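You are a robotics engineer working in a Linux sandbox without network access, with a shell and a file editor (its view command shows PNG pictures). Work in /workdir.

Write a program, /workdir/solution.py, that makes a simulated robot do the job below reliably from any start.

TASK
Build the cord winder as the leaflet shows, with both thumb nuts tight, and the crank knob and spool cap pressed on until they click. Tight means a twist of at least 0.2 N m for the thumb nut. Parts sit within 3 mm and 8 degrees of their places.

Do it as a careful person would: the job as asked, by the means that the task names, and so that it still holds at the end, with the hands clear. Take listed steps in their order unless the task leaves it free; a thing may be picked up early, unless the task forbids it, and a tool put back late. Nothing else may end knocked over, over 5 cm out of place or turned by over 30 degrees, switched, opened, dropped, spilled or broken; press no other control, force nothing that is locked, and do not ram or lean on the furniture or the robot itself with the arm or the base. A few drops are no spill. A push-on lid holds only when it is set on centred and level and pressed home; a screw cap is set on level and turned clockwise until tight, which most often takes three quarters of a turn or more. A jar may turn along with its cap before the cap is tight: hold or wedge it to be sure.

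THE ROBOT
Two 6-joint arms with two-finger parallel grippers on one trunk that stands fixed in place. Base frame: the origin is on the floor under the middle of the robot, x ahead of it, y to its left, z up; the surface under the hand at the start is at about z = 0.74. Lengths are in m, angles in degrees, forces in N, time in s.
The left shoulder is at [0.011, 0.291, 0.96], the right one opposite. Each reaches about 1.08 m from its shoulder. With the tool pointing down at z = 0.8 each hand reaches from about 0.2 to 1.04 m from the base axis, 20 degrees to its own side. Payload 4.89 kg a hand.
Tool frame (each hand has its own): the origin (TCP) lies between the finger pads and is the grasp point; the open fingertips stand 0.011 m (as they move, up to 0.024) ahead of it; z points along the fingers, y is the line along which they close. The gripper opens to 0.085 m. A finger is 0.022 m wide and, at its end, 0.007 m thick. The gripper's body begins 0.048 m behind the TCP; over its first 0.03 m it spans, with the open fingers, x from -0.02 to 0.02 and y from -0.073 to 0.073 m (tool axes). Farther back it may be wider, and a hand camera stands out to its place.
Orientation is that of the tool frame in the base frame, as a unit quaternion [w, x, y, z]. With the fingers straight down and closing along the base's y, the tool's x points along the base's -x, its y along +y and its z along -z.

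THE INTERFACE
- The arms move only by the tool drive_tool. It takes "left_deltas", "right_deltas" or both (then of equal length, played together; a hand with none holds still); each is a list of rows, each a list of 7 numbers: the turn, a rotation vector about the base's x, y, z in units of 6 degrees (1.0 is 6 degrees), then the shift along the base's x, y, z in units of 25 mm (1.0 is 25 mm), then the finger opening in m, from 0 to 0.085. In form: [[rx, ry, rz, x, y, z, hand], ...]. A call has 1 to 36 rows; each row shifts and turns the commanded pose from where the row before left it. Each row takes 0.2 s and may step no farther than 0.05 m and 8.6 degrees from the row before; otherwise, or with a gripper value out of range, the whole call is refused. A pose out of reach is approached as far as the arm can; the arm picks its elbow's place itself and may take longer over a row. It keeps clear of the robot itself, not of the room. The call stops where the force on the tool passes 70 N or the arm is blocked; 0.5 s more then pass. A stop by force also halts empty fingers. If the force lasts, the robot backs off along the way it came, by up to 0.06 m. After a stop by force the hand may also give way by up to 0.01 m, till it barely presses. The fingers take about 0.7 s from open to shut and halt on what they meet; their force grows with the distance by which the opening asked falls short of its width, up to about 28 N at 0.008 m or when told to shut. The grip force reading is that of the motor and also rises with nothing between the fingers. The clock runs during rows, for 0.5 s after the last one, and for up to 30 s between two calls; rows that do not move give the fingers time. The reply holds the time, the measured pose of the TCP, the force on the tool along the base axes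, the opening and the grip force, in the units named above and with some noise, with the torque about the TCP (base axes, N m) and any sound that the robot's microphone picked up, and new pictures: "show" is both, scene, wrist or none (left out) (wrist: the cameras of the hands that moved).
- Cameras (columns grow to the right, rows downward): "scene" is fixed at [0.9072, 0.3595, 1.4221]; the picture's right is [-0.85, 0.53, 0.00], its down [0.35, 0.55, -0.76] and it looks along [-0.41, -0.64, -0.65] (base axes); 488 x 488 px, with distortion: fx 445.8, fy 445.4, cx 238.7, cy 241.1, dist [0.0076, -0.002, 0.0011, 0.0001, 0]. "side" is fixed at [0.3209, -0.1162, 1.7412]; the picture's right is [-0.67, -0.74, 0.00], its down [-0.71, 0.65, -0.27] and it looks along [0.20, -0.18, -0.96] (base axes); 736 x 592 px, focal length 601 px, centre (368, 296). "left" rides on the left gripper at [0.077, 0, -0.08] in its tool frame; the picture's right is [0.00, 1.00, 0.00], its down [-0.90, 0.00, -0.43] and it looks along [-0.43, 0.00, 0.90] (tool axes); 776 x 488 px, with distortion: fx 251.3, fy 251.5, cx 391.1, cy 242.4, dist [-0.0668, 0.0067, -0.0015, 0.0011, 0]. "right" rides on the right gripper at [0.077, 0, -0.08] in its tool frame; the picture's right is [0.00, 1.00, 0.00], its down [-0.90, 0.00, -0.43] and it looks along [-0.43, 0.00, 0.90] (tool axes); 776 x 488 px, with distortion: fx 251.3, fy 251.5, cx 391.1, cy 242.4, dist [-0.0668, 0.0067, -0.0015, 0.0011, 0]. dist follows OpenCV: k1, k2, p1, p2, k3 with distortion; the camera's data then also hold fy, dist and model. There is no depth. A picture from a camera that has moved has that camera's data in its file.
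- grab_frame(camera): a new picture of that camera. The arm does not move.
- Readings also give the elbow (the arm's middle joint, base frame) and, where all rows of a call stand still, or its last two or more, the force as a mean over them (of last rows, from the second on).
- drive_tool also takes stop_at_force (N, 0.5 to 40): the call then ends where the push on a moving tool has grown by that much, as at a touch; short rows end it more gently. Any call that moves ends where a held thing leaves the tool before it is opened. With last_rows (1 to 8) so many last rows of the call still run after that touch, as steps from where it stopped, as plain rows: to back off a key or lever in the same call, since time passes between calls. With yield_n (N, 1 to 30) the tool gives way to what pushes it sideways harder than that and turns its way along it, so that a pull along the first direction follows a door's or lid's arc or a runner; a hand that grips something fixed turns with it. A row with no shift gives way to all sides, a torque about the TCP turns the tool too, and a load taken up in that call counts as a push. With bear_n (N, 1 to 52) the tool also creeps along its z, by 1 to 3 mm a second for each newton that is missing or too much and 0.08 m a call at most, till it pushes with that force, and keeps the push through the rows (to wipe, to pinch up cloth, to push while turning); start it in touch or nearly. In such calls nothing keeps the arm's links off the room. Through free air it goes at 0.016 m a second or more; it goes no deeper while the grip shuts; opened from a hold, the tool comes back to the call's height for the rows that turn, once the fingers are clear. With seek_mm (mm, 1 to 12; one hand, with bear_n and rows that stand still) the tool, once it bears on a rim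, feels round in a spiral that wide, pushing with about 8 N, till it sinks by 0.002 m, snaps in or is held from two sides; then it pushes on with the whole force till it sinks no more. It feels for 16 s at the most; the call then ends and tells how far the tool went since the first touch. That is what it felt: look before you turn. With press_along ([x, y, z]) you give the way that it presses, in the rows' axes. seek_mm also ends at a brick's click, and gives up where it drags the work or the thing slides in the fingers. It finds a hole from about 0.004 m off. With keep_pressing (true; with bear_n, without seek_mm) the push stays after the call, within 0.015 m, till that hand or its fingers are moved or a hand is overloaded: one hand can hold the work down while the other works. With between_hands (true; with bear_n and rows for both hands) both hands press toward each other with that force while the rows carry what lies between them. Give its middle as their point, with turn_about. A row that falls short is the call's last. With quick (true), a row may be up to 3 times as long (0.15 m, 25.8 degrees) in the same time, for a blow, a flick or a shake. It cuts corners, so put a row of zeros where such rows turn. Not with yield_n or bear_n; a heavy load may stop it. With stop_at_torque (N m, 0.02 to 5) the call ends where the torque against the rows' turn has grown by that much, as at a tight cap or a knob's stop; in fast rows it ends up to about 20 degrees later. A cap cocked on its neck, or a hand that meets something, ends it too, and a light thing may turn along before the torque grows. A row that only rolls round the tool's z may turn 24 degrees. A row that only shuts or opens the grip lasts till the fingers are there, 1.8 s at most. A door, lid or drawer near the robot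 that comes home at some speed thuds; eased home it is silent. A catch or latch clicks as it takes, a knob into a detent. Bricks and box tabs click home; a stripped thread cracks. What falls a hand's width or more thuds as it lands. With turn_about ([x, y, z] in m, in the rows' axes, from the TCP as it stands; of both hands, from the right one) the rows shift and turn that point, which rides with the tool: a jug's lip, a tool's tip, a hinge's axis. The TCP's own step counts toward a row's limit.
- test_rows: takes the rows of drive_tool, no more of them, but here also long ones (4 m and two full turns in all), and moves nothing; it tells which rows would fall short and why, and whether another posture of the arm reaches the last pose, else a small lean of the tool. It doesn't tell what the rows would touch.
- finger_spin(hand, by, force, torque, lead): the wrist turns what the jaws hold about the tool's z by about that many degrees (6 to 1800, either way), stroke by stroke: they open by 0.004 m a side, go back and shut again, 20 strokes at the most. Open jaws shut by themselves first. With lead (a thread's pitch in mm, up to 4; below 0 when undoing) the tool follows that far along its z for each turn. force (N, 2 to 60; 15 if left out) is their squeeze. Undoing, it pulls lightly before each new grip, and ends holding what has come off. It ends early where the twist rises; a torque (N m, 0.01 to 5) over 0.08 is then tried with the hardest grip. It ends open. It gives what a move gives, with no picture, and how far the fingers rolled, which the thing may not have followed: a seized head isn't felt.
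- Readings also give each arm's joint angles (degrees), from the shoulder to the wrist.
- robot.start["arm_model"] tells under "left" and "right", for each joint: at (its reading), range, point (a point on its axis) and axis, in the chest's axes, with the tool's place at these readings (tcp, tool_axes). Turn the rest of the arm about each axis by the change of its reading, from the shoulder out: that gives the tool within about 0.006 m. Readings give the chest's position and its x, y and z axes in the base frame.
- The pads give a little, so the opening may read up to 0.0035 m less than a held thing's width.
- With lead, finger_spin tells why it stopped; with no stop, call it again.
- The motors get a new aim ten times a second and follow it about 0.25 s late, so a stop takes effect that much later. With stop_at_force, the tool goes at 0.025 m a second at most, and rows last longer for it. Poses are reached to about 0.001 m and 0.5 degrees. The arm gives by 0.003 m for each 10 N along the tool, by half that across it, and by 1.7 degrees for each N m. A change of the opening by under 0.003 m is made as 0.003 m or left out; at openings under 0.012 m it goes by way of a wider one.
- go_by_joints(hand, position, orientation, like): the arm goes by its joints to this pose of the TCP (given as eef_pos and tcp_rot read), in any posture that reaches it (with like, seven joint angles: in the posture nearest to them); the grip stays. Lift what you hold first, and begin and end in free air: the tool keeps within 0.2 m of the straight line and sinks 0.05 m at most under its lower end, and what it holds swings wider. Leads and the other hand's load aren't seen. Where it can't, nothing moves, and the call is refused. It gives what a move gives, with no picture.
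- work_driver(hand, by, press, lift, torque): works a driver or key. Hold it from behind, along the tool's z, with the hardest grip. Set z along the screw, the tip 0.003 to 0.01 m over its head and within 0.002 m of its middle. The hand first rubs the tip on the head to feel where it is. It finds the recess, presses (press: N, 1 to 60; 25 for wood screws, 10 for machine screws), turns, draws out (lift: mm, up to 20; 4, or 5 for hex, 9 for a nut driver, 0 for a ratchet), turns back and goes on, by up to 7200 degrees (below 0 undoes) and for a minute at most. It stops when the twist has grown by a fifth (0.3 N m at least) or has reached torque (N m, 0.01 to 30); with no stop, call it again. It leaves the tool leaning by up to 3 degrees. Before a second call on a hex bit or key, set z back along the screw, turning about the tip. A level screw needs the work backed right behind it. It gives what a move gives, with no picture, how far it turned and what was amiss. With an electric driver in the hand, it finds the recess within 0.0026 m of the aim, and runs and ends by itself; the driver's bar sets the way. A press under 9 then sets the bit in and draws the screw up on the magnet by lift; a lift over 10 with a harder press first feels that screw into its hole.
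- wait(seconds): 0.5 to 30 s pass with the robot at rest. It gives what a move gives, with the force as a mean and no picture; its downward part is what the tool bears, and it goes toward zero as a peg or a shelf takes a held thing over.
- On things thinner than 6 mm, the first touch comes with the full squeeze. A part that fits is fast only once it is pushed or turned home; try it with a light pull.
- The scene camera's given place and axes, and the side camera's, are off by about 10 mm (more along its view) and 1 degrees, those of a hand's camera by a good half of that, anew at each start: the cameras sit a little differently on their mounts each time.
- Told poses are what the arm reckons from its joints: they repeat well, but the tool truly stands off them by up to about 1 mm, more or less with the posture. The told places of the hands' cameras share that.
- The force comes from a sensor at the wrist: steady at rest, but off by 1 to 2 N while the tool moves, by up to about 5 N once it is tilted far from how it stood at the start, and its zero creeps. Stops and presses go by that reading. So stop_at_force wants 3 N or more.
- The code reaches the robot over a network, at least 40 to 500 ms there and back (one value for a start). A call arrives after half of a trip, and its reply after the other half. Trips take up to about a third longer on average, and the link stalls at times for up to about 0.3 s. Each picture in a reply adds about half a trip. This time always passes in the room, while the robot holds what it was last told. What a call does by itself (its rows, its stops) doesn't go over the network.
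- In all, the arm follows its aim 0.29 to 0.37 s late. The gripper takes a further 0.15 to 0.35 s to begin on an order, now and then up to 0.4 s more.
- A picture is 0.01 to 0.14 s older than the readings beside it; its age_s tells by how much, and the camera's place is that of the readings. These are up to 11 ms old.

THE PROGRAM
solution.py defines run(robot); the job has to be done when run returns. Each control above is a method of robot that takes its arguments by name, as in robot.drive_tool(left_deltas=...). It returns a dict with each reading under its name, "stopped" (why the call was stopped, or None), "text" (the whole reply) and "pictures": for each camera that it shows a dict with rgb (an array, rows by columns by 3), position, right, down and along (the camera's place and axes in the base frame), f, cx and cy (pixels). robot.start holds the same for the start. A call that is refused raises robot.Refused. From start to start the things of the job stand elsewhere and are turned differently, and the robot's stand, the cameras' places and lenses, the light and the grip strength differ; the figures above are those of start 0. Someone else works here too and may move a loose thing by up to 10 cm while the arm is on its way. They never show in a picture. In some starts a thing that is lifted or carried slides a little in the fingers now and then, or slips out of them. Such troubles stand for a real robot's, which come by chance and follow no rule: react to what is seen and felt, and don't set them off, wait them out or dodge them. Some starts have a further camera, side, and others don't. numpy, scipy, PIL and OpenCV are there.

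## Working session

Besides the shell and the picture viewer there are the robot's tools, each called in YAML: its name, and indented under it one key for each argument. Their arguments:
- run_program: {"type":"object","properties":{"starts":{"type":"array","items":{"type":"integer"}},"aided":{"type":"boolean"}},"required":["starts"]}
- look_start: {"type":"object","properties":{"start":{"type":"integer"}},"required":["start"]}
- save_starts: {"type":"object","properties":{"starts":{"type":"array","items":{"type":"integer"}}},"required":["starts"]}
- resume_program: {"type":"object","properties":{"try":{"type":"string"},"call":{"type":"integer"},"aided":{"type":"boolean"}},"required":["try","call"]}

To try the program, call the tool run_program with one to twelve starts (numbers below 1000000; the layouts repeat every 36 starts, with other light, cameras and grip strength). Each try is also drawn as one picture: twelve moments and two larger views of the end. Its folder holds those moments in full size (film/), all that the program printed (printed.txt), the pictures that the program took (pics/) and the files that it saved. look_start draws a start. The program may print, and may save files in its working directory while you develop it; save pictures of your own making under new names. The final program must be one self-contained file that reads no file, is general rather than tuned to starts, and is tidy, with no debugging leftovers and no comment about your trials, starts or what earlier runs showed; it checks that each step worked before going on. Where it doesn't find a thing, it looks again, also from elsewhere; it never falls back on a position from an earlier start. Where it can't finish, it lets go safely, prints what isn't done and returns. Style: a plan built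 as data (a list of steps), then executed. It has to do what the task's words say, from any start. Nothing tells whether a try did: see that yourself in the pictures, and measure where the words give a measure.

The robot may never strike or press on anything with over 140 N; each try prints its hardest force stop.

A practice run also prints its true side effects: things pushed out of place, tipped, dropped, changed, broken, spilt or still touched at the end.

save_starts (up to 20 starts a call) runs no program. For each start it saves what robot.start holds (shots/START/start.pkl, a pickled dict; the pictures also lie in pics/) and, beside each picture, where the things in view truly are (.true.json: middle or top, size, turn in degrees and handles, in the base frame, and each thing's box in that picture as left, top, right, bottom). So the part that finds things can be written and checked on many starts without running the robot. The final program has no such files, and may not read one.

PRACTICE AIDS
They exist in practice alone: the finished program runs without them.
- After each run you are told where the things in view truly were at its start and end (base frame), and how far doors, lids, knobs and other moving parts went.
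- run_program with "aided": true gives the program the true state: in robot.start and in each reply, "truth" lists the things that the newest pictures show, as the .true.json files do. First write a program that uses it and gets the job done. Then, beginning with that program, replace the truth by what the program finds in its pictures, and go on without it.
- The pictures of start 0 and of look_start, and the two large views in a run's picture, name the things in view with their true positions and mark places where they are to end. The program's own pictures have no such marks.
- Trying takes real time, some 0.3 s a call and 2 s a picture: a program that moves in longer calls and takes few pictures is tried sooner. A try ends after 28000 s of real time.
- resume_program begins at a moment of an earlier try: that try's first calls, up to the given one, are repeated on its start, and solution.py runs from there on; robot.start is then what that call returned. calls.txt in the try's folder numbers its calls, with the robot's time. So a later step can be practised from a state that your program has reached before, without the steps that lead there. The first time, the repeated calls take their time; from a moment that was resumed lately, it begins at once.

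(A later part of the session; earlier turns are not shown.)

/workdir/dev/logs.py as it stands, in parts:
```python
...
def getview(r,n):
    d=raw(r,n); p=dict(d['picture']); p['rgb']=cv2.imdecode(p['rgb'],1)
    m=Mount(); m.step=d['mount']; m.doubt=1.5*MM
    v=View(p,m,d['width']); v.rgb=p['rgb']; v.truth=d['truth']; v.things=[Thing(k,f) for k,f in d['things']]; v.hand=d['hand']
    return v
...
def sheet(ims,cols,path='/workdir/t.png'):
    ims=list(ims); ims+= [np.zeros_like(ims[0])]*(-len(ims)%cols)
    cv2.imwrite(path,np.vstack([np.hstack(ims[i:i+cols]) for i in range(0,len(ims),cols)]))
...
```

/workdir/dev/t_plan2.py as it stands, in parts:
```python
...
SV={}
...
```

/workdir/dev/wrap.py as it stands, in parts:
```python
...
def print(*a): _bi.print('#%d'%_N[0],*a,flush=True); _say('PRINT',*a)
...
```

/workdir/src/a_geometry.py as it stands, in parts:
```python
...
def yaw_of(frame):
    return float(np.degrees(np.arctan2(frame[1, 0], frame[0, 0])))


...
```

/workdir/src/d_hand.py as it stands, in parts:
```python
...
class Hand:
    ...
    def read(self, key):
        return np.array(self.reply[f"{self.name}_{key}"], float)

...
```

```bash
cd /workdir; cat src/g_build.py; ls runs/031_start133 | head -30; ls runs/031_start133/film
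```

```text
# ---------------------------------------------------------------- building

THREAD_TURN = 2190  # degrees that take a nut from the top of its stud down to the bridge
SNUG_TWIST, TIGHT_TWIST, FIRM_TWIST = 0.09, 0.22, 0.28  # N m
GEARING = {"large gear": 1, "idler gear": -26 / 20, "spindle gear": 26 / 12}
ATTEMPTS = 12


class Impasse(Exception):
    """Something went wrong that no further attempt can mend."""


class Step(NamedTuple):
    """One step of the leaflet. Lengths are in mm, turns in degrees."""
    action: str
    kind: str
    on: str = "base"        # the part in whose frame the seat is given
    seat: tuple = (0, 0, 0)
    turn: float = 0         # the part's turn on its seat
    period: float = 10      # turned by this much, it fits just as well
    entry: float = 0        # how far above its seat it first meets what it goes on
    catch: float = 0        # how far above its seat it rests until it is pressed or screwed home
    twist: float = 0        # how far to twist it to and fro if it hangs
    facing: float = None    # the heading on the base to which it is then turned
    sag: float = 0          # how far it tips once it is let go


class Builder(Bench):
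    """Carries out the steps."""

    stand = None  # where the base was found to stand; each fit to a single picture starts from there

    @property
    def base(self):
        return self.named("base")

    def fit_winder(self, frames, views, *how):
        """Fits the base, with the bridge once that is on it, to pictures; all that is built on it goes along."""
        back, bridge = inverse(self.base.frame), [part for part in self.built if part.kind == "bridge"]
        share = try_out(self.base, frames, views, self.things, *how, riders=bridge)
        for part in set(self.built) - {self.base, *bridge}:
            part.frame = self.base.frame @ back @ part.frame
        return share

    def look_at_winder(self, view):
        if self.fit_winder([self.stand, self.base.frame], [view]) < PLAUSIBLE:
            raise Setback("the base is not where it was")

    def find_winder(self):
        """Finds the base anew, with all that is built on it."""
        for look in (lambda: self.look_round(self.base.middle), self.overview):
            views = look()
            found = find("base", views, self.besides(*self.built))
            frames = [self.stand, *(spun(found.frame, (0, 180)) if found else [])]
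            if self.fit_winder(frames, views, ON_TABLE, WIDE) > PLAUSIBLE:
                self.base.known, self.stand = CLOSELY, self.base.frame
                return
        raise Setback("the base is not to be found")

    def draw_near(self, step):
        """Drags the base by its farther stud if some of it lies beyond the right arm's reach."""
        def slack():
            ends = apply(self.loose(step.kind).frame, [(x * MM, 0, 0.13) for x in (STUDS[0], TAB)])
            return min(self.right.fold(tool_pose(end, 0))[0] for end in ends)

        def studs():
            places = apply(self.base.frame, [(x * MM, 0, 0) for x in STUDS])
            return sorted(places, key=lambda place: -np.linalg.norm(place - self.right.pivot))

        if slack() > 8 * MM:
            return
        hand = self.pick_up(self.base, lambda grasp: 100 * (
            np.linalg.norm((self.base.frame @ grasp.tool)[:2, 3] - studs()[0][:2]) > 0.05))
        (far, near), terrain, options = studs(), self.terrain(), []
        for aside in range(-45, 46, 15):
            pull = (18 * MM - slack()) / np.cos(np.radians(aside))
            goal = far - pull * heading(np.degrees(np.arctan2(*(far - self.right.pivot)[1::-1])) + aside)
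            move = nudged(pose(goal), np.r_[0, 0, 0, turn_between(far - near, goal - near)]) @ pose(-far)
            options.append((terrain.crowding(apply(move @ self.base.frame, self.base.shape.skin)) + pull / 0.02, move))
        hand.go(cheapest(options)[1] @ hand.aim, stride=4 * MM, stop_at_force=25)
        self.let_go(hand)
        self.clear_hands()
        self.survey()
        if slack() < 8 * MM:
            raise Setback("the base is still too far off")

    def study_base(self, step):
        """Takes close pictures of the base, which settle where it stands and how the right camera sits."""
        base = self.loose(step.kind)
        views = self.look_round(base.middle, 0.13, hand=self.right)
        find_turn(base, views, self.things)
        calibrate(self.besides(self.named("leaflet")), self.surveyed + views, (4, 2.5, 1.5, 1.5))
        if agreement(base, views, self.things) < CONVINCING:
            self.things.remove(base)
            raise Setback("the base is not where it seemed to be")
        base.known, self.stand, self.built, self.surveyed = CLOSELY, base.frame, [base], []

    def seats(self, step):
        """The poses in which the step's part sits right."""
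        parent = self.named(step.on).frame
        yaws = yaw_of(parent) + step.turn + np.arange(0, 360, step.period)
        if step.facing is not None:
            yaws = [min(yaws, key=lambda yaw: abs(wrap(yaw - yaw_of(self.base.frame) - step.facing)))]
        return [pose(apply(parent, np.multiply(step.seat, MM)), yaw) for yaw in yaws]

    def seated(self, step, yaw):
        """The pose of the step's part at rest on its seat."""
        return pose(self.seats(step)[0][:3, 3], yaw) @ nudged(pose(), np.radians((0, 0, 0, 0, step.sag, 0)))

    def at_seat(self, step, yaw):
        """The pose of the tool that holds the step's part on its seat."""
        return tool_pose(self.seats(step)[0][:3, 3] + upright_grasps(step.kind)[0].tool[:3, 3], yaw)

    def over_seat(self, step, part):
        return (part.frame - self.seats(step)[0])[:3, 3]

    def sits(self, step, part):
        """Whether the part rests on its seat or its catch."""
        x, y, z = self.over_seat(step, part) / MM
        return np.hypot(x, y) < 3 and -3 < z < step.catch + 4 and lean_of(part.frame) < 8

    def count_in(self, step, part):
        part.frame, part.known = self.seated(step, yaw_of(part.frame)), CLOSELY
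        self.built.append(part)

    def terrain_for(self, step):
        return self.terrain(*(thing for thing in self.besides(*self.built) if thing.kind == step.kind))

    def bring_over(self, step, yaw=None):
        """Fetches the step's part and holds it just above its seat, with the tool at this yaw or at the safest."""
        hand, terrain, grasps = self.right, self.terrain_for(step), upright_grasps(step.kind)
        hazards = [min(100, terrain.hazard(hand, self.at_seat(step, turn), grasps[0].width + RELEASE_ROOM,
                                           step.entry * MM + 0.04)) for turn in range(0, 360, 5)]

        def hazard(tool):
            return hazards[round(yaw_and_lean(tool)[0] / 5) % len(hazards)]

        def onward(grasp):
            return min(hazard(seat @ grasp.tool) for seat in seats)

        def cost(tool):
            if yaw is None:
                return hazard(tool) + abs(hand.roll(tool) - hand.roll(hand.aim)) / 120
            return abs(wrap(yaw_and_lean(tool)[0] - yaw))

        def above(height):
            tool = min((seat @ inverse(hand.hold) for seat in self.seats(step)), key=cost)
            return raised(tool, (step.entry + height) * MM)

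        def check(view):
            self.check_hold(hand)
            self.look_at_winder(view)
            if not self.review_hold(hand, view):
                raise Setback(f"the {step.kind} has slid in the fingers")
            if step.on == "crank":
                fit(self.named(step.on), [view], self.things, spread((1, 1, 0), (0, 0, 5)), (3, 2, 1.5))

        seats = self.seats(step)
        least = min(map(onward, grasps))
        part = self.fetch(step.kind, lambda grasp: 0 if grasp.drawback else onward(grasp) - least)
        check(self.travel(hand, above(30)))
        check(hand.look(above(7)))
        hand.settle(above(4))
        return part

    def wiggle(self, radius, twist):
        """Bears lightly on the held part while leading it round a small circle and twisting it to and fro."""
        hand = self.right
        middle, angles = hand.load.frame[:3, 3], np.linspace(0, 2 * np.pi, 17)[1:]
        circle = [pose(middle + radius * heading(np.degrees(2 * angle)) * min(1, 2.5 * np.sin(angle / 2)),
                       twist * np.sin(angle)) @ pose(-middle) @ hand.aim for angle in angles]
        hand.go(*circle, bear_n=4)

    def lower(self, step):
        """Lets the held part down until it rests on its seat or its catch."""
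        hand, part, hangs = self.right, self.right.load, 0
        while hangs < 4:
            touched = hand.feel_down(self.over_seat(step, part)[2] + (5 - step.catch) * MM)
            self.check_hold(hand)
            height = self.over_seat(step, part)[2]
            if not touched and not hand.clicked:
                break
            if height < (step.catch + 3) * MM:
                hand.go(rest=3, bear_n=4)
                return
            self.wiggle((0.5 + 0.6 * hangs) * MM, step.twist * min(1, (hangs + 1) / 3))
            hangs += self.over_seat(step, part)[2] > height - 1.5 * MM
        raise Setback(f"the {part.kind} does not find its seat")

    def swing(self, facing):
        """Leads the held crank round to a heading on the base; the gears turn with it."""
        hand, start = self.right, self.right.load.frame
        turn = wrap(facing + yaw_of(self.base.frame) - yaw_of(start))
        hand.go(pose(start[:3, 3], turn) @ pose(-start[:3, 3]) @ hand.aim, swing=3, stop_at_force=12)
        turn = wrap(yaw_of(hand.load.frame) - yaw_of(start))
        for part in self.built:
            part.frame = part.frame @ pose(yaw=turn * GEARING.get(part.kind, 0))

    def confirm(self, step, part):
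        """Lifts the hand off and checks in a picture that the part sits in its place."""
        hand, part.known = self.right, LOST
        hand.go(raised(hand.aim, 0.02))
        hand.opening = 0.06
        view = hand.look(raised(hand.aim, 0.05))
        self.look_at_winder(view)
        yaws = yaw_of(part.frame) + (np.zeros(1) if step.facing is None else np.arange(-24, 25, 6))
        frames = [frame for yaw in yaws for frame in shifted(self.seated(step, yaw), UP, (0, 4, 8, 12))]
        share = try_out(part, frames, [view], self.things, spread((1, 1, 1.5), (0, 0, 3)))
        if share < PLAUSIBLE or not self.sits(step, part):
            raise Setback(f"the {part.kind} may not sit in its place")

    def put_on(self, step):
        part = self.loose(step.kind)
        if not self.sits(step, part):
            part = self.bring_over(step)
            self.lower(step)
            if step.facing is not None:
                self.swing(step.facing)
            self.let_go(self.right)
            self.confirm(step, part)
        self.count_in(step, part)

    def thumb_home(self, step):
        """Presses on the step's part with the shut fingertips, and tells whether that left it home."""
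        hand = self.right
        top = apply(self.seats(step)[0], (SHAPES[step.kind].corners[:, 2].max() + fingertip(0)) * UP)
        hand.go(raised(hand.aim, 0.04))
        hand.set_fingers(0)
        self.travel(hand, tool_pose(top + 0.02 * UP, hand.azimuth(tool_pose(top, 0)) + hand.roll(hand.aim)))
        pressed = hand.feel_down(0.034, 36, 1.5 * MM)
        return hand.clicked or pressed and abs(hand.frame[2, 3] - top[2]) < 2 * MM

    def press_on(self, step):
        hand, part = self.right, self.loose(step.kind)
        if not self.sits(step, part):
            part = self.bring_over(step)
            self.lower(step)
            if not hand.clicked:
                hand.feel_down(self.over_seat(step, part)[2] + 8 * MM, 28, 1.5 * MM)
            self.let_go(hand)
        part.known = LOST
        if not hand.clicked and not self.thumb_home(step):
            raise Setback(f"the {part.kind} did not click")
        self.count_in(step, part)

    def free_arc(self, step):
        """The yaws at which the longest clockwise stroke of the fingers round a nut begins and ends."""
        terrain, skin = self.terrain_for(step), gripper(round(GRIPS[step.kind][0].width + 13)).skin
        yaws = self.right.azimuth(self.at_seat(step, 0)) + np.arange(160, -161, -4)
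        runs, _ = ndimage.label([terrain.room(apply(self.at_seat(step, yaw), skin), 6 * MM, False).min() > 0
                                 for yaw in yaws])
        if not runs.any():
            raise Impasse("there is no room to turn the nut")
        free = yaws[runs == np.bincount(runs[runs > 0]).argmax()]
        return free[0], free[-1]

    def grip_nut(self, step, yaw, opening):
        """Takes a new grip on the nut that sits on the step's stud."""
        hand = self.right
        hand.set_fingers(hand.grasp.width + RELEASE_ROOM)
        self.fit_winder([self.stand, self.base.frame], [hand.look(self.at_seat(step, yaw))])
        hand.settle(self.at_seat(step, yaw))
        hand.set_fingers(opening)
        if abs(hand.read("width") - hand.grasp.width) > 2.5 * MM:
            self.let_go(hand)
            raise Setback("the nut is not on its stud")

    def run_down(self, step, yaw, stroke, most):
        """Turns a nut briskly and lightly, stroke by stroke, until it is snug; tells how far it went."""
        hand, turned = self.right, 0
        loose, light = hand.grasp.width + 7 * MM, hand.grasp.width - 4 * MM
        self.grip_nut(step, yaw, light)
        while turned < most and not hand.roll_by((-stroke, light), stop_at_torque=SNUG_TWIST):
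            turned += stroke
            hand.roll_by((0, loose), (stroke, loose), (0, light))
        return turned

    def tighten(self, step, yaw, stroke, twist):
        """Turns a nut slowly with the hardest grip, and tells whether it took this twist."""
        hand = self.right
        self.grip_nut(step, yaw, 0)
        stopped = hand.go(nudged(hand.aim, np.radians((0, 0, 0, 0, 0, -stroke))), swing=3, stop_at_torque=twist)
        self.let_go(hand)
        return "torque" in (stopped or "")

    def screw_on(self, step):
        hand, (first, last) = self.right, self.free_arc(step)
        nut = self.bring_over(step, first - 5)
        self.lower(step)
        axis, stroke, turned = nut.frame[:3, 3], first - last, min(first - last - 10, 120)
        hand.drive([pose(axis, -turn) @ pose(-axis) @ hand.aim for turn in np.linspace(0, turned, 16)[1:]], bear_n=4)
        hand.load, nut.known, short = None, LOST, min(stroke, 75)
        while turned < THREAD_TURN + 900:
            turned += self.run_down(step, first, stroke, THREAD_TURN + 500 - turned) + short
            if self.tighten(step, first, short, TIGHT_TWIST):
                if turned + stroke < 0.7 * THREAD_TURN:
                    raise Impasse("the nut binds before it is down")
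                self.tighten(step, first, short, FIRM_TWIST)
                return self.count_in(step, nut)
        raise Impasse("the nut does not get tight")

    def inspect(self, _):
        """Looks at the finished winder from three sides, to see that all on top of it is still in its place."""
        views = self.look_round(self.base.middle, 0.13, hand=self.right)
        self.fit_winder([self.base.frame], views)
        for part in self.built[1:]:
            turns = range(-24, 25, 6) if part.kind == "crank" else [0]
            riders = [self.named("crank knob")] * (part.kind == "crank")
            frames = spun(part.frame, turns)
            if part.kind not in GEARING and try_out(part, frames, views, self.things, riders=riders) < 0.2:
                raise Impasse(f"the {part.kind} is not to be seen in its place")

    def carry_out(self, step):
        """Tries a step until it is done."""
        for _ in range(ATTEMPTS):
            try:
                self.clear_hands()
                if self.built and self.base.known == LOST:
                    self.find_winder()
                self.right.clicked = False
                return getattr(self, step.action)(step)
            except Setback as setback:
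                print(f"Setback: {setback}.")
                if self.built:
                    self.base.known = LOST
        raise Impasse("no attempt worked")


# The crank is left over the bridge, which bears it while the knob is pressed on and keeps it from sagging.
PLAN = [
    Step("draw_near", "base"),
    Step("study_base", "base"),
    Step("put_on", "large gear", seat=(GEAR_AXES["large gear"], 0, 15.5), period=180, entry=19),
    Step("put_on", "spindle gear", seat=(GEAR_AXES["spindle gear"], 0, 15.5), period=60, entry=19),
    Step("put_on", "idler gear", seat=(GEAR_AXES["idler gear"], 0, 15.5), turn=9, period=18, entry=11.5, twist=9),
    Step("put_on", "bridge", seat=(sum(STUDS) / 2, 0, 27), period=360, entry=64, twist=1.5),
    Step("screw_on", "thumb nut", seat=(STUDS[0], 0, 37), entry=12, catch=6),
    Step("screw_on", "thumb nut", seat=(STUDS[1], 0, 37), entry=12, catch=6),
    Step("put_on", "crank", "large gear", (0, 0, 23.4), period=60, entry=13.5, twist=25, facing=180, sag=3),
    Step("press_on", "crank knob", "crank", (CRANK_ARM + 0.4, 0, 14.1), entry=16.5, catch=3),
    Step("put_on", "spool", "spindle gear", (0, 0, 23.2), period=60, entry=52.5, twist=25),
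    Step("press_on", "spool cap", "spindle gear", (0, 0, 64.3), entry=11.3, catch=1.5),
    Step("put_on", "cord guide", seat=(TAB, 0, 13.6), period=180, entry=16.5, twist=5),
    Step("inspect", "winder"),
]


def run(robot):
    builder, to_do = Builder(robot), list(PLAN)
    try:
        while to_do:
            builder.carry_out(to_do[0])
            to_do.pop(0)
        print("The cord winder is built.")
    except Exception as error:
        print(f"Stopped: {error}. Not done:", ", ".join(f"{step.action} {step.kind}" for step in to_do))
    with contextlib.suppress(Setback):
        builder.clear_hands()
        builder.park(builder.left)
        builder.park(builder.right)
calls.txt
dev.log
film
film.png
pics
printed.txt
solution.py
state0.pkl
state14.pkl
state17.pkl
v10.pkl
v101.pkl
v103.pkl
v104.pkl
v105.pkl
v106.pkl
v107.pkl
v108.pkl
v11.pkl
v110.pkl
v112.pkl
v114.pkl
v116.pkl
v117.pkl
v118.pkl
v119.pkl
v12.pkl
v120.pkl
v121.pkl
v123.pkl
00_0s.png
01_25s.png
02_80s.png
03_112s.png
04_149s.png
05_205s.png
06_258s.png
07_330s.png
08_425s.png
09_542s.png
10_682s.png
11_846s.png
```

View /workdir/runs/031_start133/film.png

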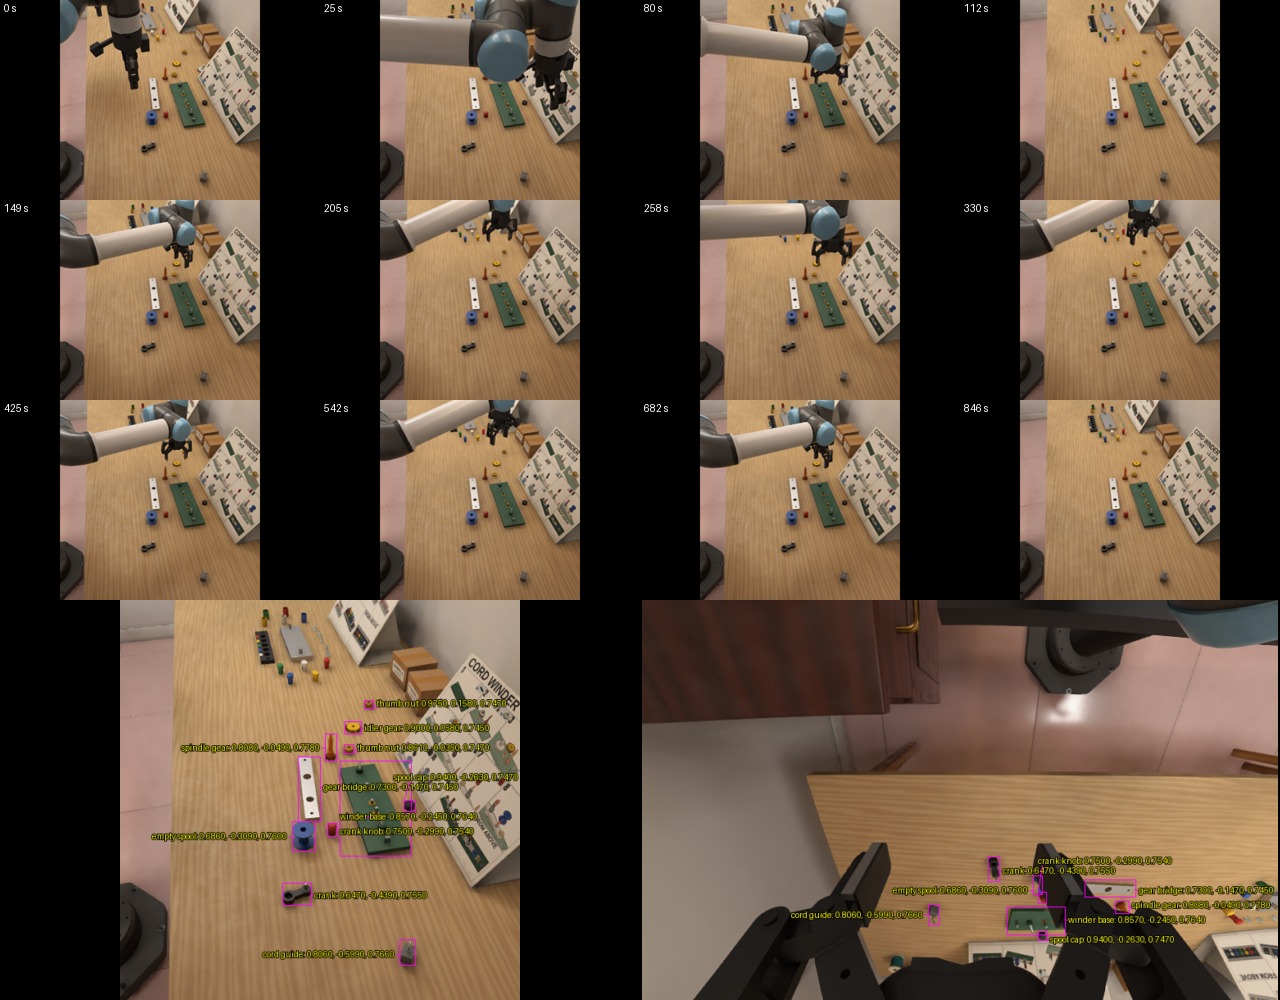

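```bash
cd /workdir; cat dev/logs.py; cat dev/t_plan2.py; cat build.sh; ls dev; cat dev/hook.py 2>/dev/null | head -150
```

```text
exec(open('/workdir/dev/data.py').read())
np.set_printoptions(precision=1,suppress=True,linewidth=200)
def rundir(r):
    return r if os.path.isdir(str(r)) else glob.glob('/workdir/runs/%03d_start%s'%(int(str(r).split('_')[0]),(str(r).split('_')+['*'])[1]))[0]
def calls(r): return sorted(int(os.path.basename(f)[1:-4]) for f in glob.glob(rundir(r)+'/v*.pkl'))
def raw(r,n): return pickle.load(open(rundir(r)+'/v%d.pkl'%n,'rb'))
def getview(r,n):
    d=raw(r,n); p=dict(d['picture']); p['rgb']=cv2.imdecode(p['rgb'],1)
    m=Mount(); m.step=d['mount']; m.doubt=1.5*MM
    v=View(p,m,d['width']); v.rgb=p['rgb']; v.truth=d['truth']; v.things=[Thing(k,f) for k,f in d['things']]; v.hand=d['hand']
    return v
def rel(a,b):
    d=inverse(a)@b; return np.r_[d[:3,3]*1000,np.degrees(cv2.Rodrigues(d[:3,:3])[0].ravel())]
def crop(v,things,centre,half=70,S=4,blockers=(),label=''):
    c=v.project(np.array([centre]))[0].astype(int); H,W=v.image.shape[:2]
    x=int(np.clip(c[0]-half,0,W-2*half)); y=int(np.clip(c[1]-half,0,H-2*half))
    im=draw(v,things,blockers,S,(x,y,x+2*half,y+2*half)); cv2.putText(im,str(label),(4,16),0,.55,(0,255,255),1); return im
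def sheet(ims,cols,path='/workdir/t.png'):
    ims=list(ims); ims+= [np.zeros_like(ims[0])]*(-len(ims)%cols)
    cv2.imwrite(path,np.vstack([np.hstack(ims[i:i+cols]) for i in range(0,len(ims),cols)]))
def history(r,names):
    last={}
    for n in calls(r):
        for i,t in enumerate(raw(r,n)['truth'] or []):
            if t['name'] in names:
                s=(t['centre'],t['yaw'],t['tilt'],t['foot_top_z'])
                if s not in last.setdefault(t['name'],[])[-2:]: print(n,t['name'],*s); last[t['name']].append(s)
# kinematic stand-in: whole plan without vision; stops at rows out of reach; reports reach, roll, collisions
import os
os.environ['OMP_NUM_THREADS']=os.environ['OPENBLAS_NUM_THREADS']='1'
import sys,glob,pickle,io,time
from collections import Counter
SRC=os.environ.get('SRC','/workdir/src')
exec(''.join(open(f).read() for f in sorted(glob.glob(SRC+'/*.py'))))
cv2.setNumThreads(1);np.set_printoptions(precision=0,suppress=True)
SV={}
for f in sorted(glob.glob('/workdir/dev/sv/*.pkl')):
    if 'start128' not in f: SV[int(f.split('start')[1][:-4])%36]=pickle.load(open(f,'rb'))
POOL={}
for d in SV.values():
    lf=dict(d['things'])['leaflet']
    for k,f in d['things']: POOL.setdefault(k,[]).append(f[:3,3]-lf[:3,3])
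def gap(a,b):
    return min(b.shape.distance(apply(inverse(b.frame)@a.frame,a.shape.skin[::3])).min(),a.shape.distance(apply(inverse(a.frame)@b.frame,b.shape.skin[::3])).min())
def layout(n):
    if n<36: d=SV[n];return [Thing(k,f) for k,f in d['things']],d['clutter'].copy()
    rng=np.random.default_rng(n);d=SV[rng.choice(list(SV))];th=[Thing(k,f) for k,f in d['things'] if k in('leaflet','base')];lf=th[0].frame[:3,3]
    cl=ndimage.binary_dilation(d['clutter'],iterations=8)
    for k in STOCK[2:]:
        while True:
            p=lf+POOL[k][rng.integers(len(POOL[k]))]+np.r_[rng.normal(0,.03,2),0]
            t=Thing(k,pose((*p[:2],TABLE),rng.uniform(0,360)))
            if .41<p[0]<1.0 and -.75<p[1]<.22 and not cl[WORK_AREA.cells(p[None])].any() and all(gap(t,o)>GAP for o in th if np.linalg.norm(o.middle-t.middle)<o.shape.radius+t.shape.radius+GAP): break
        th.append(t)
    return th,d['clutter'].copy()
GAP=float(os.environ.get('GAP',25))*MM
class FV:
    def __init__(s,t): s.tool=t
G=globals(); G['fit']=G['find_turn']=G['calibrate']=G['find']=lambda *a,**k:None; G['agreement']=lambda *a,**k:1
def _try(thing,frames,*a,**k):
    if len(frames)==36: thing.frame=frames[16]
    elif len(frames)<20: thing.frame=frames[len(frames)//2 if len(frames)==9 and k.get('riders') is not None else 0]
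    else: return 0
    return 1
G['try_out']=_try
Hand.frame=property(lambda s:s.__dict__.get('aim',np.eye(4)))
class Rb: start={}
def fake(n):
    things,cl=layout(n); b=Builder(Rb); b.things,b.clutter=things,cl; b.notes=[]; b.rows=0
    b.survey=lambda:None; b.find_winder=lambda:setattr(b.base,'known',CLOSELY); b.fit_winder=lambda *a:1
    b.hunt=lambda p:(setattr(p,'known',CLOSELY),b.log.append('/hunt'))
    def patch(h):
        h.aim=tool_pose((0.36,0.52*h.side,1.05),0) if h.side>0 else tool_pose((.69,-.36,1.05),0)
        h.read=lambda key:h.grasp.width if h.load else h.fw; h.fw=0
        def drive(frames,**o):
            other=[t for t in b.things if t is not h.load];stop=None
            for f in frames:
                b.rows+=1; sl,arm=h.fold(f)
                if sl<-2*MM or sl>.62: b.notes.append('%s reach %.0f %s'%(b.now,sl*1000,h.name));stop='blocked';break
                h.aim=f
                if abs(h.roll(f))>168: b.notes.append('%s roll'%b.now)
                body=apply(f,gripper(round(max(h.opening,h.grasp.width if h.load else h.fw)/MM)).skin[::7])
                if body[:,2].min()<TABLE: b.notes.append('%s hits table %.0f'%(b.now,(body[:,2].min()-TABLE)*1000))
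                for t in other:
                    if np.linalg.norm(t.middle-f[:3,3])>t.shape.radius+(.5 if t.kind=="leaflet" else .16): continue
                    if h.opening==0 and not h.load: continue
                    d=t.shape.distance(apply(inverse(t.frame),body)).min(); da=t.shape.distance(apply(inverse(t.frame),arm)).min()
                    if d<(1 if t.kind!='leaflet' else 6)*MM and t is not b.target: b.notes.append('%s hits %s %.0f'%(b.now,t.kind,d*1000))
                    if da<.052: b.notes.append('%s arm hits %s %.0f'%(b.now,t.kind,da*1000))
                    if h.load and t not in b.built and not set(o)-{'show'}:
                        d=t.shape.distance(apply(inverse(t.frame)@f@h.hold,h.load.shape.skin[::9])).min()
                        if d<MM: b.notes.append('%s load hits %s %.0f'%(b.now,t.kind,d*1000))
            if h.load: h.load.frame=h.aim@h.hold
            return stop or ('torque' if 'stop_at_torque' in o else None)
        h.drive=drive; h.view=lambda:FV(h.aim)
        def feel(depth,force=4,stride=0):
            if h.load and b.mode=='seat': drive([raised(h.aim,b.step.catch*MM-b.over_seat(b.step,h.load)[2])],x=1); h.clicked=b.step.action=='press_on'
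            elif h.load and force<10: drive([raised(h.aim,max(TABLE-h.load.foot,TABLE+.0002-apply(h.aim,gripper(round(h.grasp.width/MM)).corners)[:,2].min()))],x=1)
            elif not h.load: drive([raised(h.aim,-.02)],x=1)
            return True
        h.feel_down=feel
        def roll_by(*st,**o):
            for turn,op in st:
                h.opening=op; drive([nudged(h.aim,np.radians([0,0,0,0,0,t])) for t in np.linspace(0,turn,6)])
            return 'x'
        h.roll_by=roll_by
    patch(b.left); patch(b.right); b.target=None
    def wrapm(name,pre=None,post=None):
        f=getattr(b,name)
        def g(*a):
            if pre: pre(*a)
            o=f(*a)
            if post: post(o,*a)
            return o
        setattr(b,name,g)
    def pre_close(h,p,g):
        h.fw=g.width; b.target=p
        if g.drawback or p.kind=='base': b.log.append('%s/%s%d'%(p.kind,h.name[0].upper(),np.linalg.norm(yaw_and_lean(p.frame@g.tool)[1])))
    wrapm('close_on',pre_close); wrapm('lower',lambda s:setattr(b,'mode','seat'),lambda o,s:setattr(b,'mode',''))
    wrapm('drag_clear',lambda p:b.log.append('/drag %s %s'%(p.kind,p.middle[:2]*1000)))
    rd=b.run_down; b.run_down=lambda *a:rd(*a)+2000
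    base0=b.base.frame; b.mode=''; b.log=[]; out=io.StringIO(); t0=time.time()
    with contextlib.redirect_stdout(out):
        for step in PLAN:
            b.now,b.step=step.kind,step
            try: b.carry_out(step)
            except Impasse as e: b.notes.append('FAILED %s %s %s'%(step.kind,e,[t.middle[:2]*1000 for t in b.things if t.kind in(step.kind,'leaflet')])); break
        b.now='end';b.clear_hands();b.park(b.left);b.park(b.right)
    worst={}
    for x in b.notes:
        w=x.split(); key=x if 'FAILED' in x else ' '.join(t for t in w if not t.lstrip('-').isdigit()); val=[int(t) for t in w if t.lstrip('-').isdigit()]
        worst[key]=min(worst.get(key,999),val[0] if val else 0)
    moved=np.r_[(b.base.frame-base0)[:2,3]*1000,wrap(yaw_of(b.base.frame)-yaw_of(base0))]
    print(n,'%.0fs'%(time.time()-t0),b.log,worst or '',dict(Counter(out.getvalue().splitlines())) or '',moved if np.abs(moved).max()>1 else '',flush=True)
    return b
if __name__=='__main__':
    for n in map(int,sys.argv[1:]):
        if n>=36 or n in SV: fake(n)
#!/bin/sh
# ./build.sh            -> final solution.py ;  ./build.sh dev [state.pkl] [extra.py] -> with logging
cd /workdir; cat src/*.py > solution.py
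if [ "$1" = dev ]; then cat dev/wrap.py >> solution.py
  [ -n "$2" ] && echo "_RESUME='/workdir/$2'" >> solution.py
  [ -n "$3" ] && cat $3 >> solution.py
fi
python -m py_compile solution.py; rm -rf __pycache__
base.pkl
base2.pkl
cap130.py
check028.py
data.py
dr.sh
drops.py
ex.py
exp1.py
exp2.py
exp3.py
exp4.py
exp5.py
exp6.py
exp7.py
exp_common.py
explore1.py
explore2.py
explore3.py
held.py
hunt.sh
labelled.py
labels.pkl
lg.sh
lib.py
logs.py
measure.py
measure2.py
measure_guide.py
off.py
plan_a.log
plan_b.log
plan_new.log
plan_old.log
r130.py
reach.py
sm.py
sub.py
survey.py
sv
sv_an.py
sv_collect.py
t_base.py
t_calib.py
t_col.py
t_find.py
t_hunt.py
t_plan.py
t_plan2.py
t_slide.py
t_survey.py
tab.py
tools_of.py
wrap.py
x_drop.py
x_here.py
x_look.py
x_stop.py
x_tight.py
yaws.py
```

```bash
cd /workdir; ls runs/031_start133/pics | head -80; sed -n 1,45p runs/031_start133/calls.txt | cut -c1-220
```

```text
000_left.json
000_left.png
000_right.json
000_right.png
000_scene.json
000_scene.png
000_side.json
000_side.png
003_left.json
003_left.png
005_left.json
005_left.png
006_left.json
006_left.png
011_right.json
011_right.png
012_right.json
012_right.png
013_right.json
013_right.png
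015_right.json
015_right.png
016_right.json
016_right.png
018_right.json
018_right.png
019_right.json
019_right.png
021_right.json
021_right.png
023_right.json
023_right.png
024_right.json
024_right.png
029_left.json
029_left.png
032_left.json
032_left.png
037_right.json
037_right.png
038_right.json
038_right.png
040_right.json
040_right.png
041_right.json
041_right.png
043_right.json
043_right.png
044_right.json
044_right.png
047_right.json
047_right.png
050_right.json
050_right.png
052_right.json
052_right.png
056_right.json
056_right.png
057_right.json
057_right.png
058_right.json
058_right.png
060_right.json
060_right.png
061_right.json
061_right.png
062_right.json
062_right.png
065_right.json
065_right.png
067_right.json
067_right.png
070_right.json
070_right.png
073_right.json
073_right.png
074_right.json
074_right.png
075_right.json
075_right.png
1 2.9 s drive_tool
2 4.1 s drive_tool
3 6.4 s drive_tool
4 9.0 s drive_tool
5 11.8 s drive_tool
6 15.8 s drive_tool
7 17.1 s drive_tool
8 19.2 s drive_tool
9 21.8 s drive_tool
10 24.6 s drive_tool
11 27.4 s drive_tool
12 30.6 s drive_tool
13 33.6 s drive_tool
14 36.0 s drive_tool
15 70.5 s drive_tool
16 75.2 s drive_tool
17 79.9 s drive_tool
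18 84.0 s drive_tool
19 89.8 s drive_tool
20 97.2 s drive_tool
21 100.9 s drive_tool
22 103.7 s drive_tool
23 105.5 s drive_tool
24 111.9 s drive_tool
25 116.6 s drive_tool
26 121.3 s drive_tool
27 126.0 s drive_tool
28 130.1 s drive_tool
29 134.8 s drive_tool
30 139.5 s drive_tool
31 142.7 s drive_tool
32 144.9 s drive_tool
33 149.4 s drive_tool
34 152.0 s drive_tool
35 156.5 s drive_tool
36 158.2 s drive_tool
37 179.2 s drive_tool
38 182.1 s drive_tool
39 186.8 s drive_tool
40 191.5 s drive_tool
41 195.8 s drive_tool
42 200.5 s drive_tool
43 205.2 s drive_tool
44 208.4 s drive_tool
45 210.0 s drive_tool
```

```bash
cd /workdir; cat dev/wrap.py; cat > /tmp/a.py <<'E'
exec(open('/workdir/dev/logs.py').read())
r='031_133'
ims=[]
for n in (20,22,34,36):
    v=getview(r,n); ims.append(cv2.resize(v.rgb[:,:,::-1] if False else cv2.cvtColor(v.rgb,cv2.COLOR_RGB2BGR),None,fx=1,fy=1))
sheet(ims,2)
for t in v.things: print(t.kind,t.middle*1000,yaw_of(t.frame))
E
python /tmp/a.py
```

```text
# ======== dev logging (not part of the final program)
import pickle as _pickle, time as _time, traceback as _tb, builtins as _bi, os as _os
np.set_printoptions(precision=1,suppress=True,linewidth=200)
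_LOG=open('dev.log','a'); _N=[0]; _VIEWS=[0]; _B=[None]; _T0=_time.process_time(); _CLOCK=[0]
def _say(*a): _bi.print('#%d t%.0f'%(_N[0],_CLOCK[0]),*a,file=_LOG,flush=True)
def print(*a): _bi.print('#%d'%_N[0],*a,flush=True); _say('PRINT',*a)
def _rel(a,b):
    d=inverse(a)@b; return np.r_[d[:3,3]*1000,np.degrees(cv2.Rodrigues(d[:3,:3])[0].ravel())]
class _Robot:
    def __init__(s,r): s.r=r; s.start=r.start; s.Refused=r.Refused
    def __getstate__(s): return {}
    def __getattr__(s,k):
        if k.startswith('__'): raise AttributeError(k)
        def f(**kw):
            r=getattr(s.r,k)(**kw); _N[0]+=1; _CLOCK[0]=r.get('clock',_CLOCK[0])
            h='left' if 'left_deltas' in kw else 'right'
            opts={a:b for a,b in kw.items() if not a.endswith('deltas') and a!='show'}
            extra=[l for l in r['text'].split('\n') if not l.startswith(('left','right','clock','chest','stopped'))]
            if (opts and opts.get('stop_at_torque',1)>.1) or r['stopped'] or extra:
                _say('  ',k[:6],h,opts,np.array(r[h+'_eef_pos'])*1000,'F',np.array(r[h+'_force']),'w%.1f'%(r[h+'_width']*1000),'Tz %.3f'%r[h+'_wrist_torque'][2] if 'stop_at_torque' in opts else '',(r['stopped'] or '').split('; the comm')[0].replace('the force on the tool changed by as much as was asked','force')[:220],'|'.join(extra)[:200])
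            for hh,p in r.get('pictures',{}).items():
                q=dict(p); q['rgb']=cv2.imencode('.png',p['rgb'])[1]
                b=_B[0]
                _pickle.dump(dict(picture=q,hand=hh,width=r[hh+'_width'],truth=r.get('truth'),mount=getattr(b,hh).mount.step,things=[(t.kind,t.frame) for t in b.things],built=[b.things.index(t) for t in b.built]),open('v%d.pkl'%_N[0],'wb'))
            return r
        return f
def _trace(cls,name,after=None,before=None):
    f=getattr(cls,name)
    def g(self,*a,**k):
        st=before(self,*a) if before else None
        out=f(self,*a,**k)
        if after: after(self,out,st,*a)
        return out
    setattr(cls,name,g)
def _true(s,p):
    """error of a thing's middle against the newest truth"""
    T=[t for h in (s.left,s.right) for t in (h.reply.get('truth') or []) if {'winder base':'base','gear bridge':'bridge','empty spool':'spool'}.get(t['name'],t['name'])==p.kind]
    if not T: return ''
    t=min(T,key=lambda t:np.linalg.norm(t['centre']-p.middle)); return 'true%s tilt %d'%((t['centre']-p.middle)*1000,t['tilt'])
_SH=[0]
_try_out=try_out
def try_out(*a,**k):
    _SH[0]=_try_out(*a,**k); return _SH[0]
def _trace2(cls,name,say,before=None):
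    f=getattr(cls,name)
    def g(self,*a,**k):
        st=before(self,*a) if before else None
        try: out=f(self,*a,**k)
        except Setback: say(self,'SETBACK',st,*a); raise
        say(self,out,st,*a); return out
    setattr(cls,name,g)
_trace(Bench,'survey',lambda s,o,st:_say('survey',s.left.mount.step*1000,s.right.mount.step*1000,len(s.things),'missing',[k for k in set(STOCK) if sum(t.kind==k for t in s.things)<STOCK.count(k)]))
_trace2(Bench,'recognise',lambda s,o,st,p,v:_say(' recognise',p.kind,o or '',_rel(st,p.frame)[[0,1,5]],'%.2f'%agreement(p,[v],s.things)),lambda s,p,v:p.frame)
_trace(Bench,'choose_grasp',lambda s,o,st,p,*a:_say(' grasp',p.kind,o[0].name,'drawback %.0f lean %.0f roll %.0f'%(o[1].drawback,np.linalg.norm(yaw_and_lean(p.frame@o[1].tool)[1]),o[0].roll(p.frame@o[1].tool))))
_trace(Bench,'close_on',lambda s,o,st,h,p,g:_say(' held',p.kind,'w%.1f'%(h.read('width')*1000),_rel(inverse(g.tool),h.hold),'%.2f'%h.likeness))
_trace(Bench,'review_hold',lambda s,o,st,h,v:_say(' hold',o,_rel(st,h.hold),'%.2f'%agreement(h.load,[v],s.things,CREASES)),lambda s,h,v:h.hold)
_trace(Bench,'examine',lambda s,o,st,p,spot:_say(' examined',p.kind,spot*1000,'->',o[1].middle*1000,'lean %.0f agr %.2f'%(lean_of(o[1].frame),o[0]),_true(s,o[1])))
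_trace(Bench,'put_down',lambda s,o,st,h:_say(' put down',st.kind,st.middle*1000,'lean %.0f known'%lean_of(st.frame),st.known),lambda s,h:h.load)
_trace(Builder,'fit_winder',lambda s,o,st,*a:_say(' base',_rel(st,s.base.frame)[[0,1,5]],'%.2f'%o),lambda s,*a:s.stand)
_trace(Builder,'study_base',lambda s,o,st,p:_say(' mount',s.right.mount.step*1000))
_trace(Builder,'lower',lambda s,o,st,p:_say(' lowered',min((_rel(f,s.right.load.frame) for f in s.seats(p)),key=lambda d:abs(d[5]))))
_trace(Builder,'wiggle',lambda s,o,st,*a:_say(' wiggle %.1f %.0f'%(a[0]*1000,a[1]),'sank %.1f'%((st-s.right.load.frame[2,3])*1000)),lambda s,*a:s.right.load.frame[2,3])
_trace(Builder,'free_arc',lambda s,o,st,p:_say(' arc',np.array(o)-yaw_of(s.base.frame)))
_trace(Builder,'run_down',lambda s,o,st,*a:_say(' ran down %.0f'%o))
_trace(Builder,'tighten',lambda s,o,st,*a:_say(' tight',o))
_trace(Builder,'thumb_home',lambda s,o,st,*a:_say(' thumb',o,'clicked',s.right.clicked))
_trace2(Builder,'confirm',lambda s,o,st,step,p:_say(' confirmed',o or '',p.kind,'%.2f'%_SH[0],s.over_seat(step,p)*1000,'yaw %.1f'%yaw_of(inverse(s.base.frame)@p.frame)))
_trace2(Builder,'look_at_winder',lambda s,o,st,v:o and _say(' LOOK',o))
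_trace2(Builder,'inspect',lambda s,o,st,step:_say(' inspected',o or ''))
def _save(s,step):
    _pickle.dump(dict(step=PLAN.index(step),things=[(t.kind,t.frame,t in s.built,t.known) for t in s.things],order=[s.things.index(t) for t in s.built],clutter=s.clutter,stand=s.stand,hands=[(h.mount.step,h.aim,h.opening) for h in (s.left,s.right)]),open('state%d.pkl'%_N[0],'wb'))
_trace(Builder,'carry_out',None,_save)
_carry=Builder.carry_out
def _c(s,step):
    try: return _carry(s,step)
    except Impasse: raise
    except Exception: _say(_tb.format_exc()); _bi.print('CRASH',_tb.format_exc()[-600:]); raise
Builder.carry_out=_c
_RESUME=None
_init=Builder.__init__
def _new(s,robot):
    _init(s,robot); _B[0]=s
    if _RESUME:
        d=_pickle.load(open(_RESUME,'rb')); _N[0]=int(_RESUME.split('state')[-1][:-4]); del PLAN[:d['step']]
        for k,f,b,kn in d['things']:
            s.things.append(Thing(k,f)); s.things[-1].known=kn
        s.built=[s.things[i] for i in d['order']]
        s.clutter=d['clutter']; s.stand=d.get('stand',s.base.frame if s.built else None)
        for h,(m,a,o) in zip((s.left,s.right),d['hands']): h.mount.step=m; h.mount.doubt=1.5*MM; h.aim=a; h.opening=o
Builder.__init__=_new
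_run=run
def run(robot):
    try: _run(_Robot(robot))
    except Exception: _say(_tb.format_exc()); raise
    _say('END cpu %.0f'%(_time.process_time()-_T0))
leaflet [1072.8 -284.9  872.5] -89.49375360742954
base [ 857.2 -244.5  766. ] -92.01414778397668
bridge [ 730.7 -147.1  745. ] -96.83957159340972
large gear [1078.    -2.   764.2] 0.0
idler gear [900.3  58.4 745. ] 5.401089479364908
spool [ 686.8 -309.5  760.1] -2.055307392645326
spindle gear [809.  -49.4 777.7] -11.2521798368235
crank [ 647.  -439.3  755.1] 12.214096039264424
spool cap [ 940.7 -263.3  747.5] 17.47511404342718
crank knob [ 750.6 -299.5  754.1] 0.72841680374231
cord guide [ 806.9 -599.   765.9] 146.08761732553867
thumb nut [861.9 -34.8 747.5] -14.085482962087834
thumb nut [976.  158.9 747.5] 3.018118239245419
```

View /workdir/t.png

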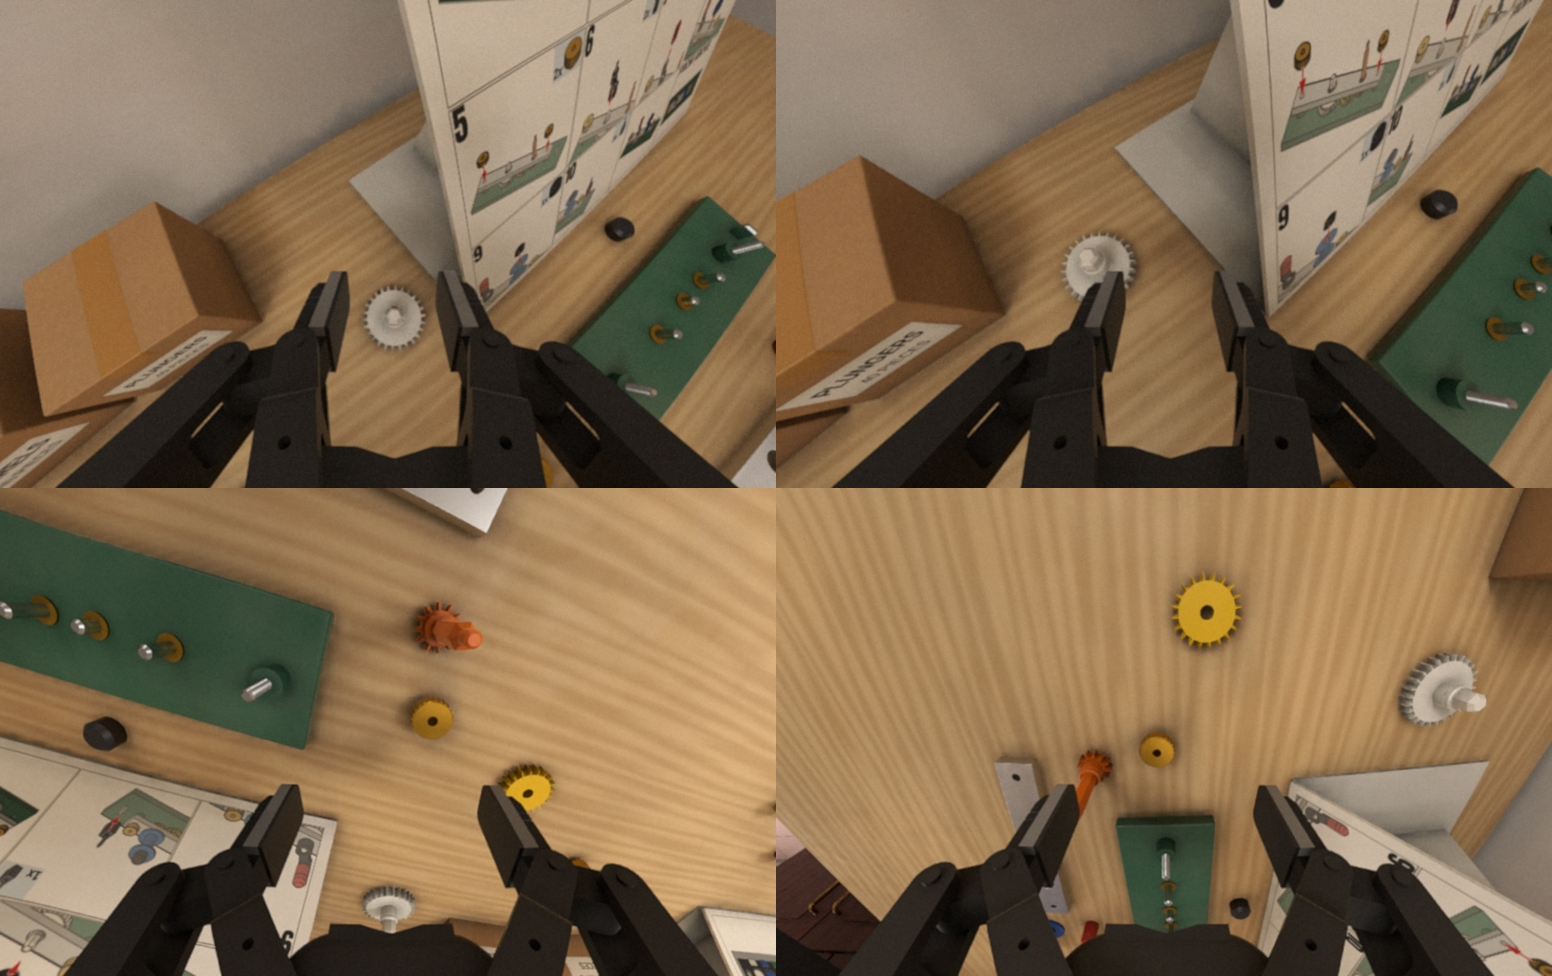

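```bash
cd /workdir; cat dev/sv_collect.py; python dev/sv_collect.py 031 2>&1 | tail -3; python dev/sv_collect.py 029 2>&1 | tail -3; ls dev/sv | wc -l; cat > /tmp/a.py <<'E'
exec(open('/workdir/dev/t_plan2.py').read().split("if __name__")[0])
print(sorted(SV))
P=[np.array([.06,.42]),np.array([.06,-.42])]
L=[]
for n,d in sorted(SV.items()):
    for k,f in d['things']:
        if k in('leaflet','base'): continue
        r=min(np.linalg.norm(f[:2,3]-p) for p in P); L.append((r,n,k,f[:2,3]))
L.sort(key=lambda x:-x[0])
print(len(L))
for r,n,k,p in L[:30]: print('%.3f'%r,n,k,p*1000)
E
python /tmp/a.py
```

```text
import os
os.environ['OMP_NUM_THREADS']=os.environ['OPENBLAS_NUM_THREADS']='1'
exec(open('/workdir/dev/off.py').read().split("if __name__")[0])
import pickle
cv2.setNumThreads(1)
NAME={'winder base':'base','gear bridge':'bridge','empty spool':'spool'}
def truth(n):
    T={}
    for f in glob.glob('/workdir/shots/%d/pics/*.true.json'%(n%36)):
        for t in json.load(open(f))['things']: T[(NAME.get(t['name'],t['name']),round(t['centre'][0],2),round(t['centre'][1],2))]=np.array(t['centre'])
    return [(k[0],c) for k,c in T.items()]
if __name__=='__main__':
  for r in sys.argv[1:]:
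    if os.path.exists(f'dev/sv/{r}.pkl'): continue
    P=pics(r)[:10]
    if [h for n,h,f in P]!=['left']*3+['right']*7: print(r,'skip');continue
    b,views=surveyed(r);T=truth(int(r.split('start')[1]));rec=[]
    for kind in sorted(set(STOCK)-{'leaflet','base','bridge'}):
        known=[t for t in b.things if STOCK.index(t.kind)<STOCK.index(kind)]
        for rank,(t,s) in enumerate([c for c in candidates(kind,views,[b.named('leaflet')],14) if not any(overlaps(c[0],k) for k in known)]):
            near=nearest(views,t);try_out(t,spun(t.frame,ROUGH_TURNS.get(kind,[0])),near,known,ON_TABLE,WIDE)
            d=min([np.linalg.norm((c-t.middle)[:2]) for k,c in T if k==kind]+[9])
            rec.append(dict(kind=kind,rank=rank,score=s,agr=agreement(t,near,known),cre=agreement(t,near,known,CREASES),each=[agreement(t,[v],known) for v in near],d=d,at=t.middle))
    pickle.dump(dict(rec=rec,things=[(t.kind,t.frame) for t in b.things],clutter=b.clutter,mounts=(b.left.mount.step,b.right.mount.step),truth=T),open(f'dev/sv/{r}.pkl','wb'))
    print(r,len(b.things),[(t.kind,t.middle) for t in b.things if t.kind!='leaflet' and min([np.linalg.norm((c-t.middle)[:2]) for k,c in T if k==t.kind]+[9])>.008],flush=True)
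031 skip
029 skip
50
[0, 1, 2, 3, 4, 5, 6, 7, 8, 9, 10, 11, 12, 13, 14, 15, 16, 17, 18, 19, 20, 21, 22, 23, 24, 27, 29, 30, 31, 33, 34, 35]
352
1.050 2 thumb nut [1034.   27.]
0.996 1 large gear [987.  57.]
0.992 6 spindle gear [975.  37.]
0.982 21 spindle gear [973.  56.]
0.966 19 thumb nut [955.  56.]
0.956 2 idler gear [970. 125.]
0.946 18 thumb nut [954. 113.]
0.944 3 thumb nut [906.  -3.]
0.933 23 large gear [911.  38.]
0.931 4 idler gear [950. 145.]
0.931 35 large gear [894.  -6.]
0.931 22 thumb nut [922.  69.]
0.930 24 thumb nut [946. 136.]
0.929 31 thumb nut [904. -30.]
0.926 21 crank knob [ 985. -452.]
0.919 30 idler gear [913.  79.]
0.916 24 crank knob [ 970. -531.]
0.916 8 large gear [875.   2.]
0.915 19 thumb nut [ 931. -139.]
0.909 34 cord guide [ 969. -388.]
0.909 34 large gear [ 959. -285.]
0.907 22 spool cap [ 964. -496.]
0.906 24 spool cap [ 965. -464.]
0.905 31 large gear [906. -99.]
0.893 5 crank [ 951. -367.]
0.889 5 thumb nut [880.  77.]
0.888 24 idler gear [ 940. -306.]
0.887 30 spindle gear [869. -57.]
0.884 2 spool [ 937. -307.]
0.884 35 spindle gear [ 901. -147.]
```

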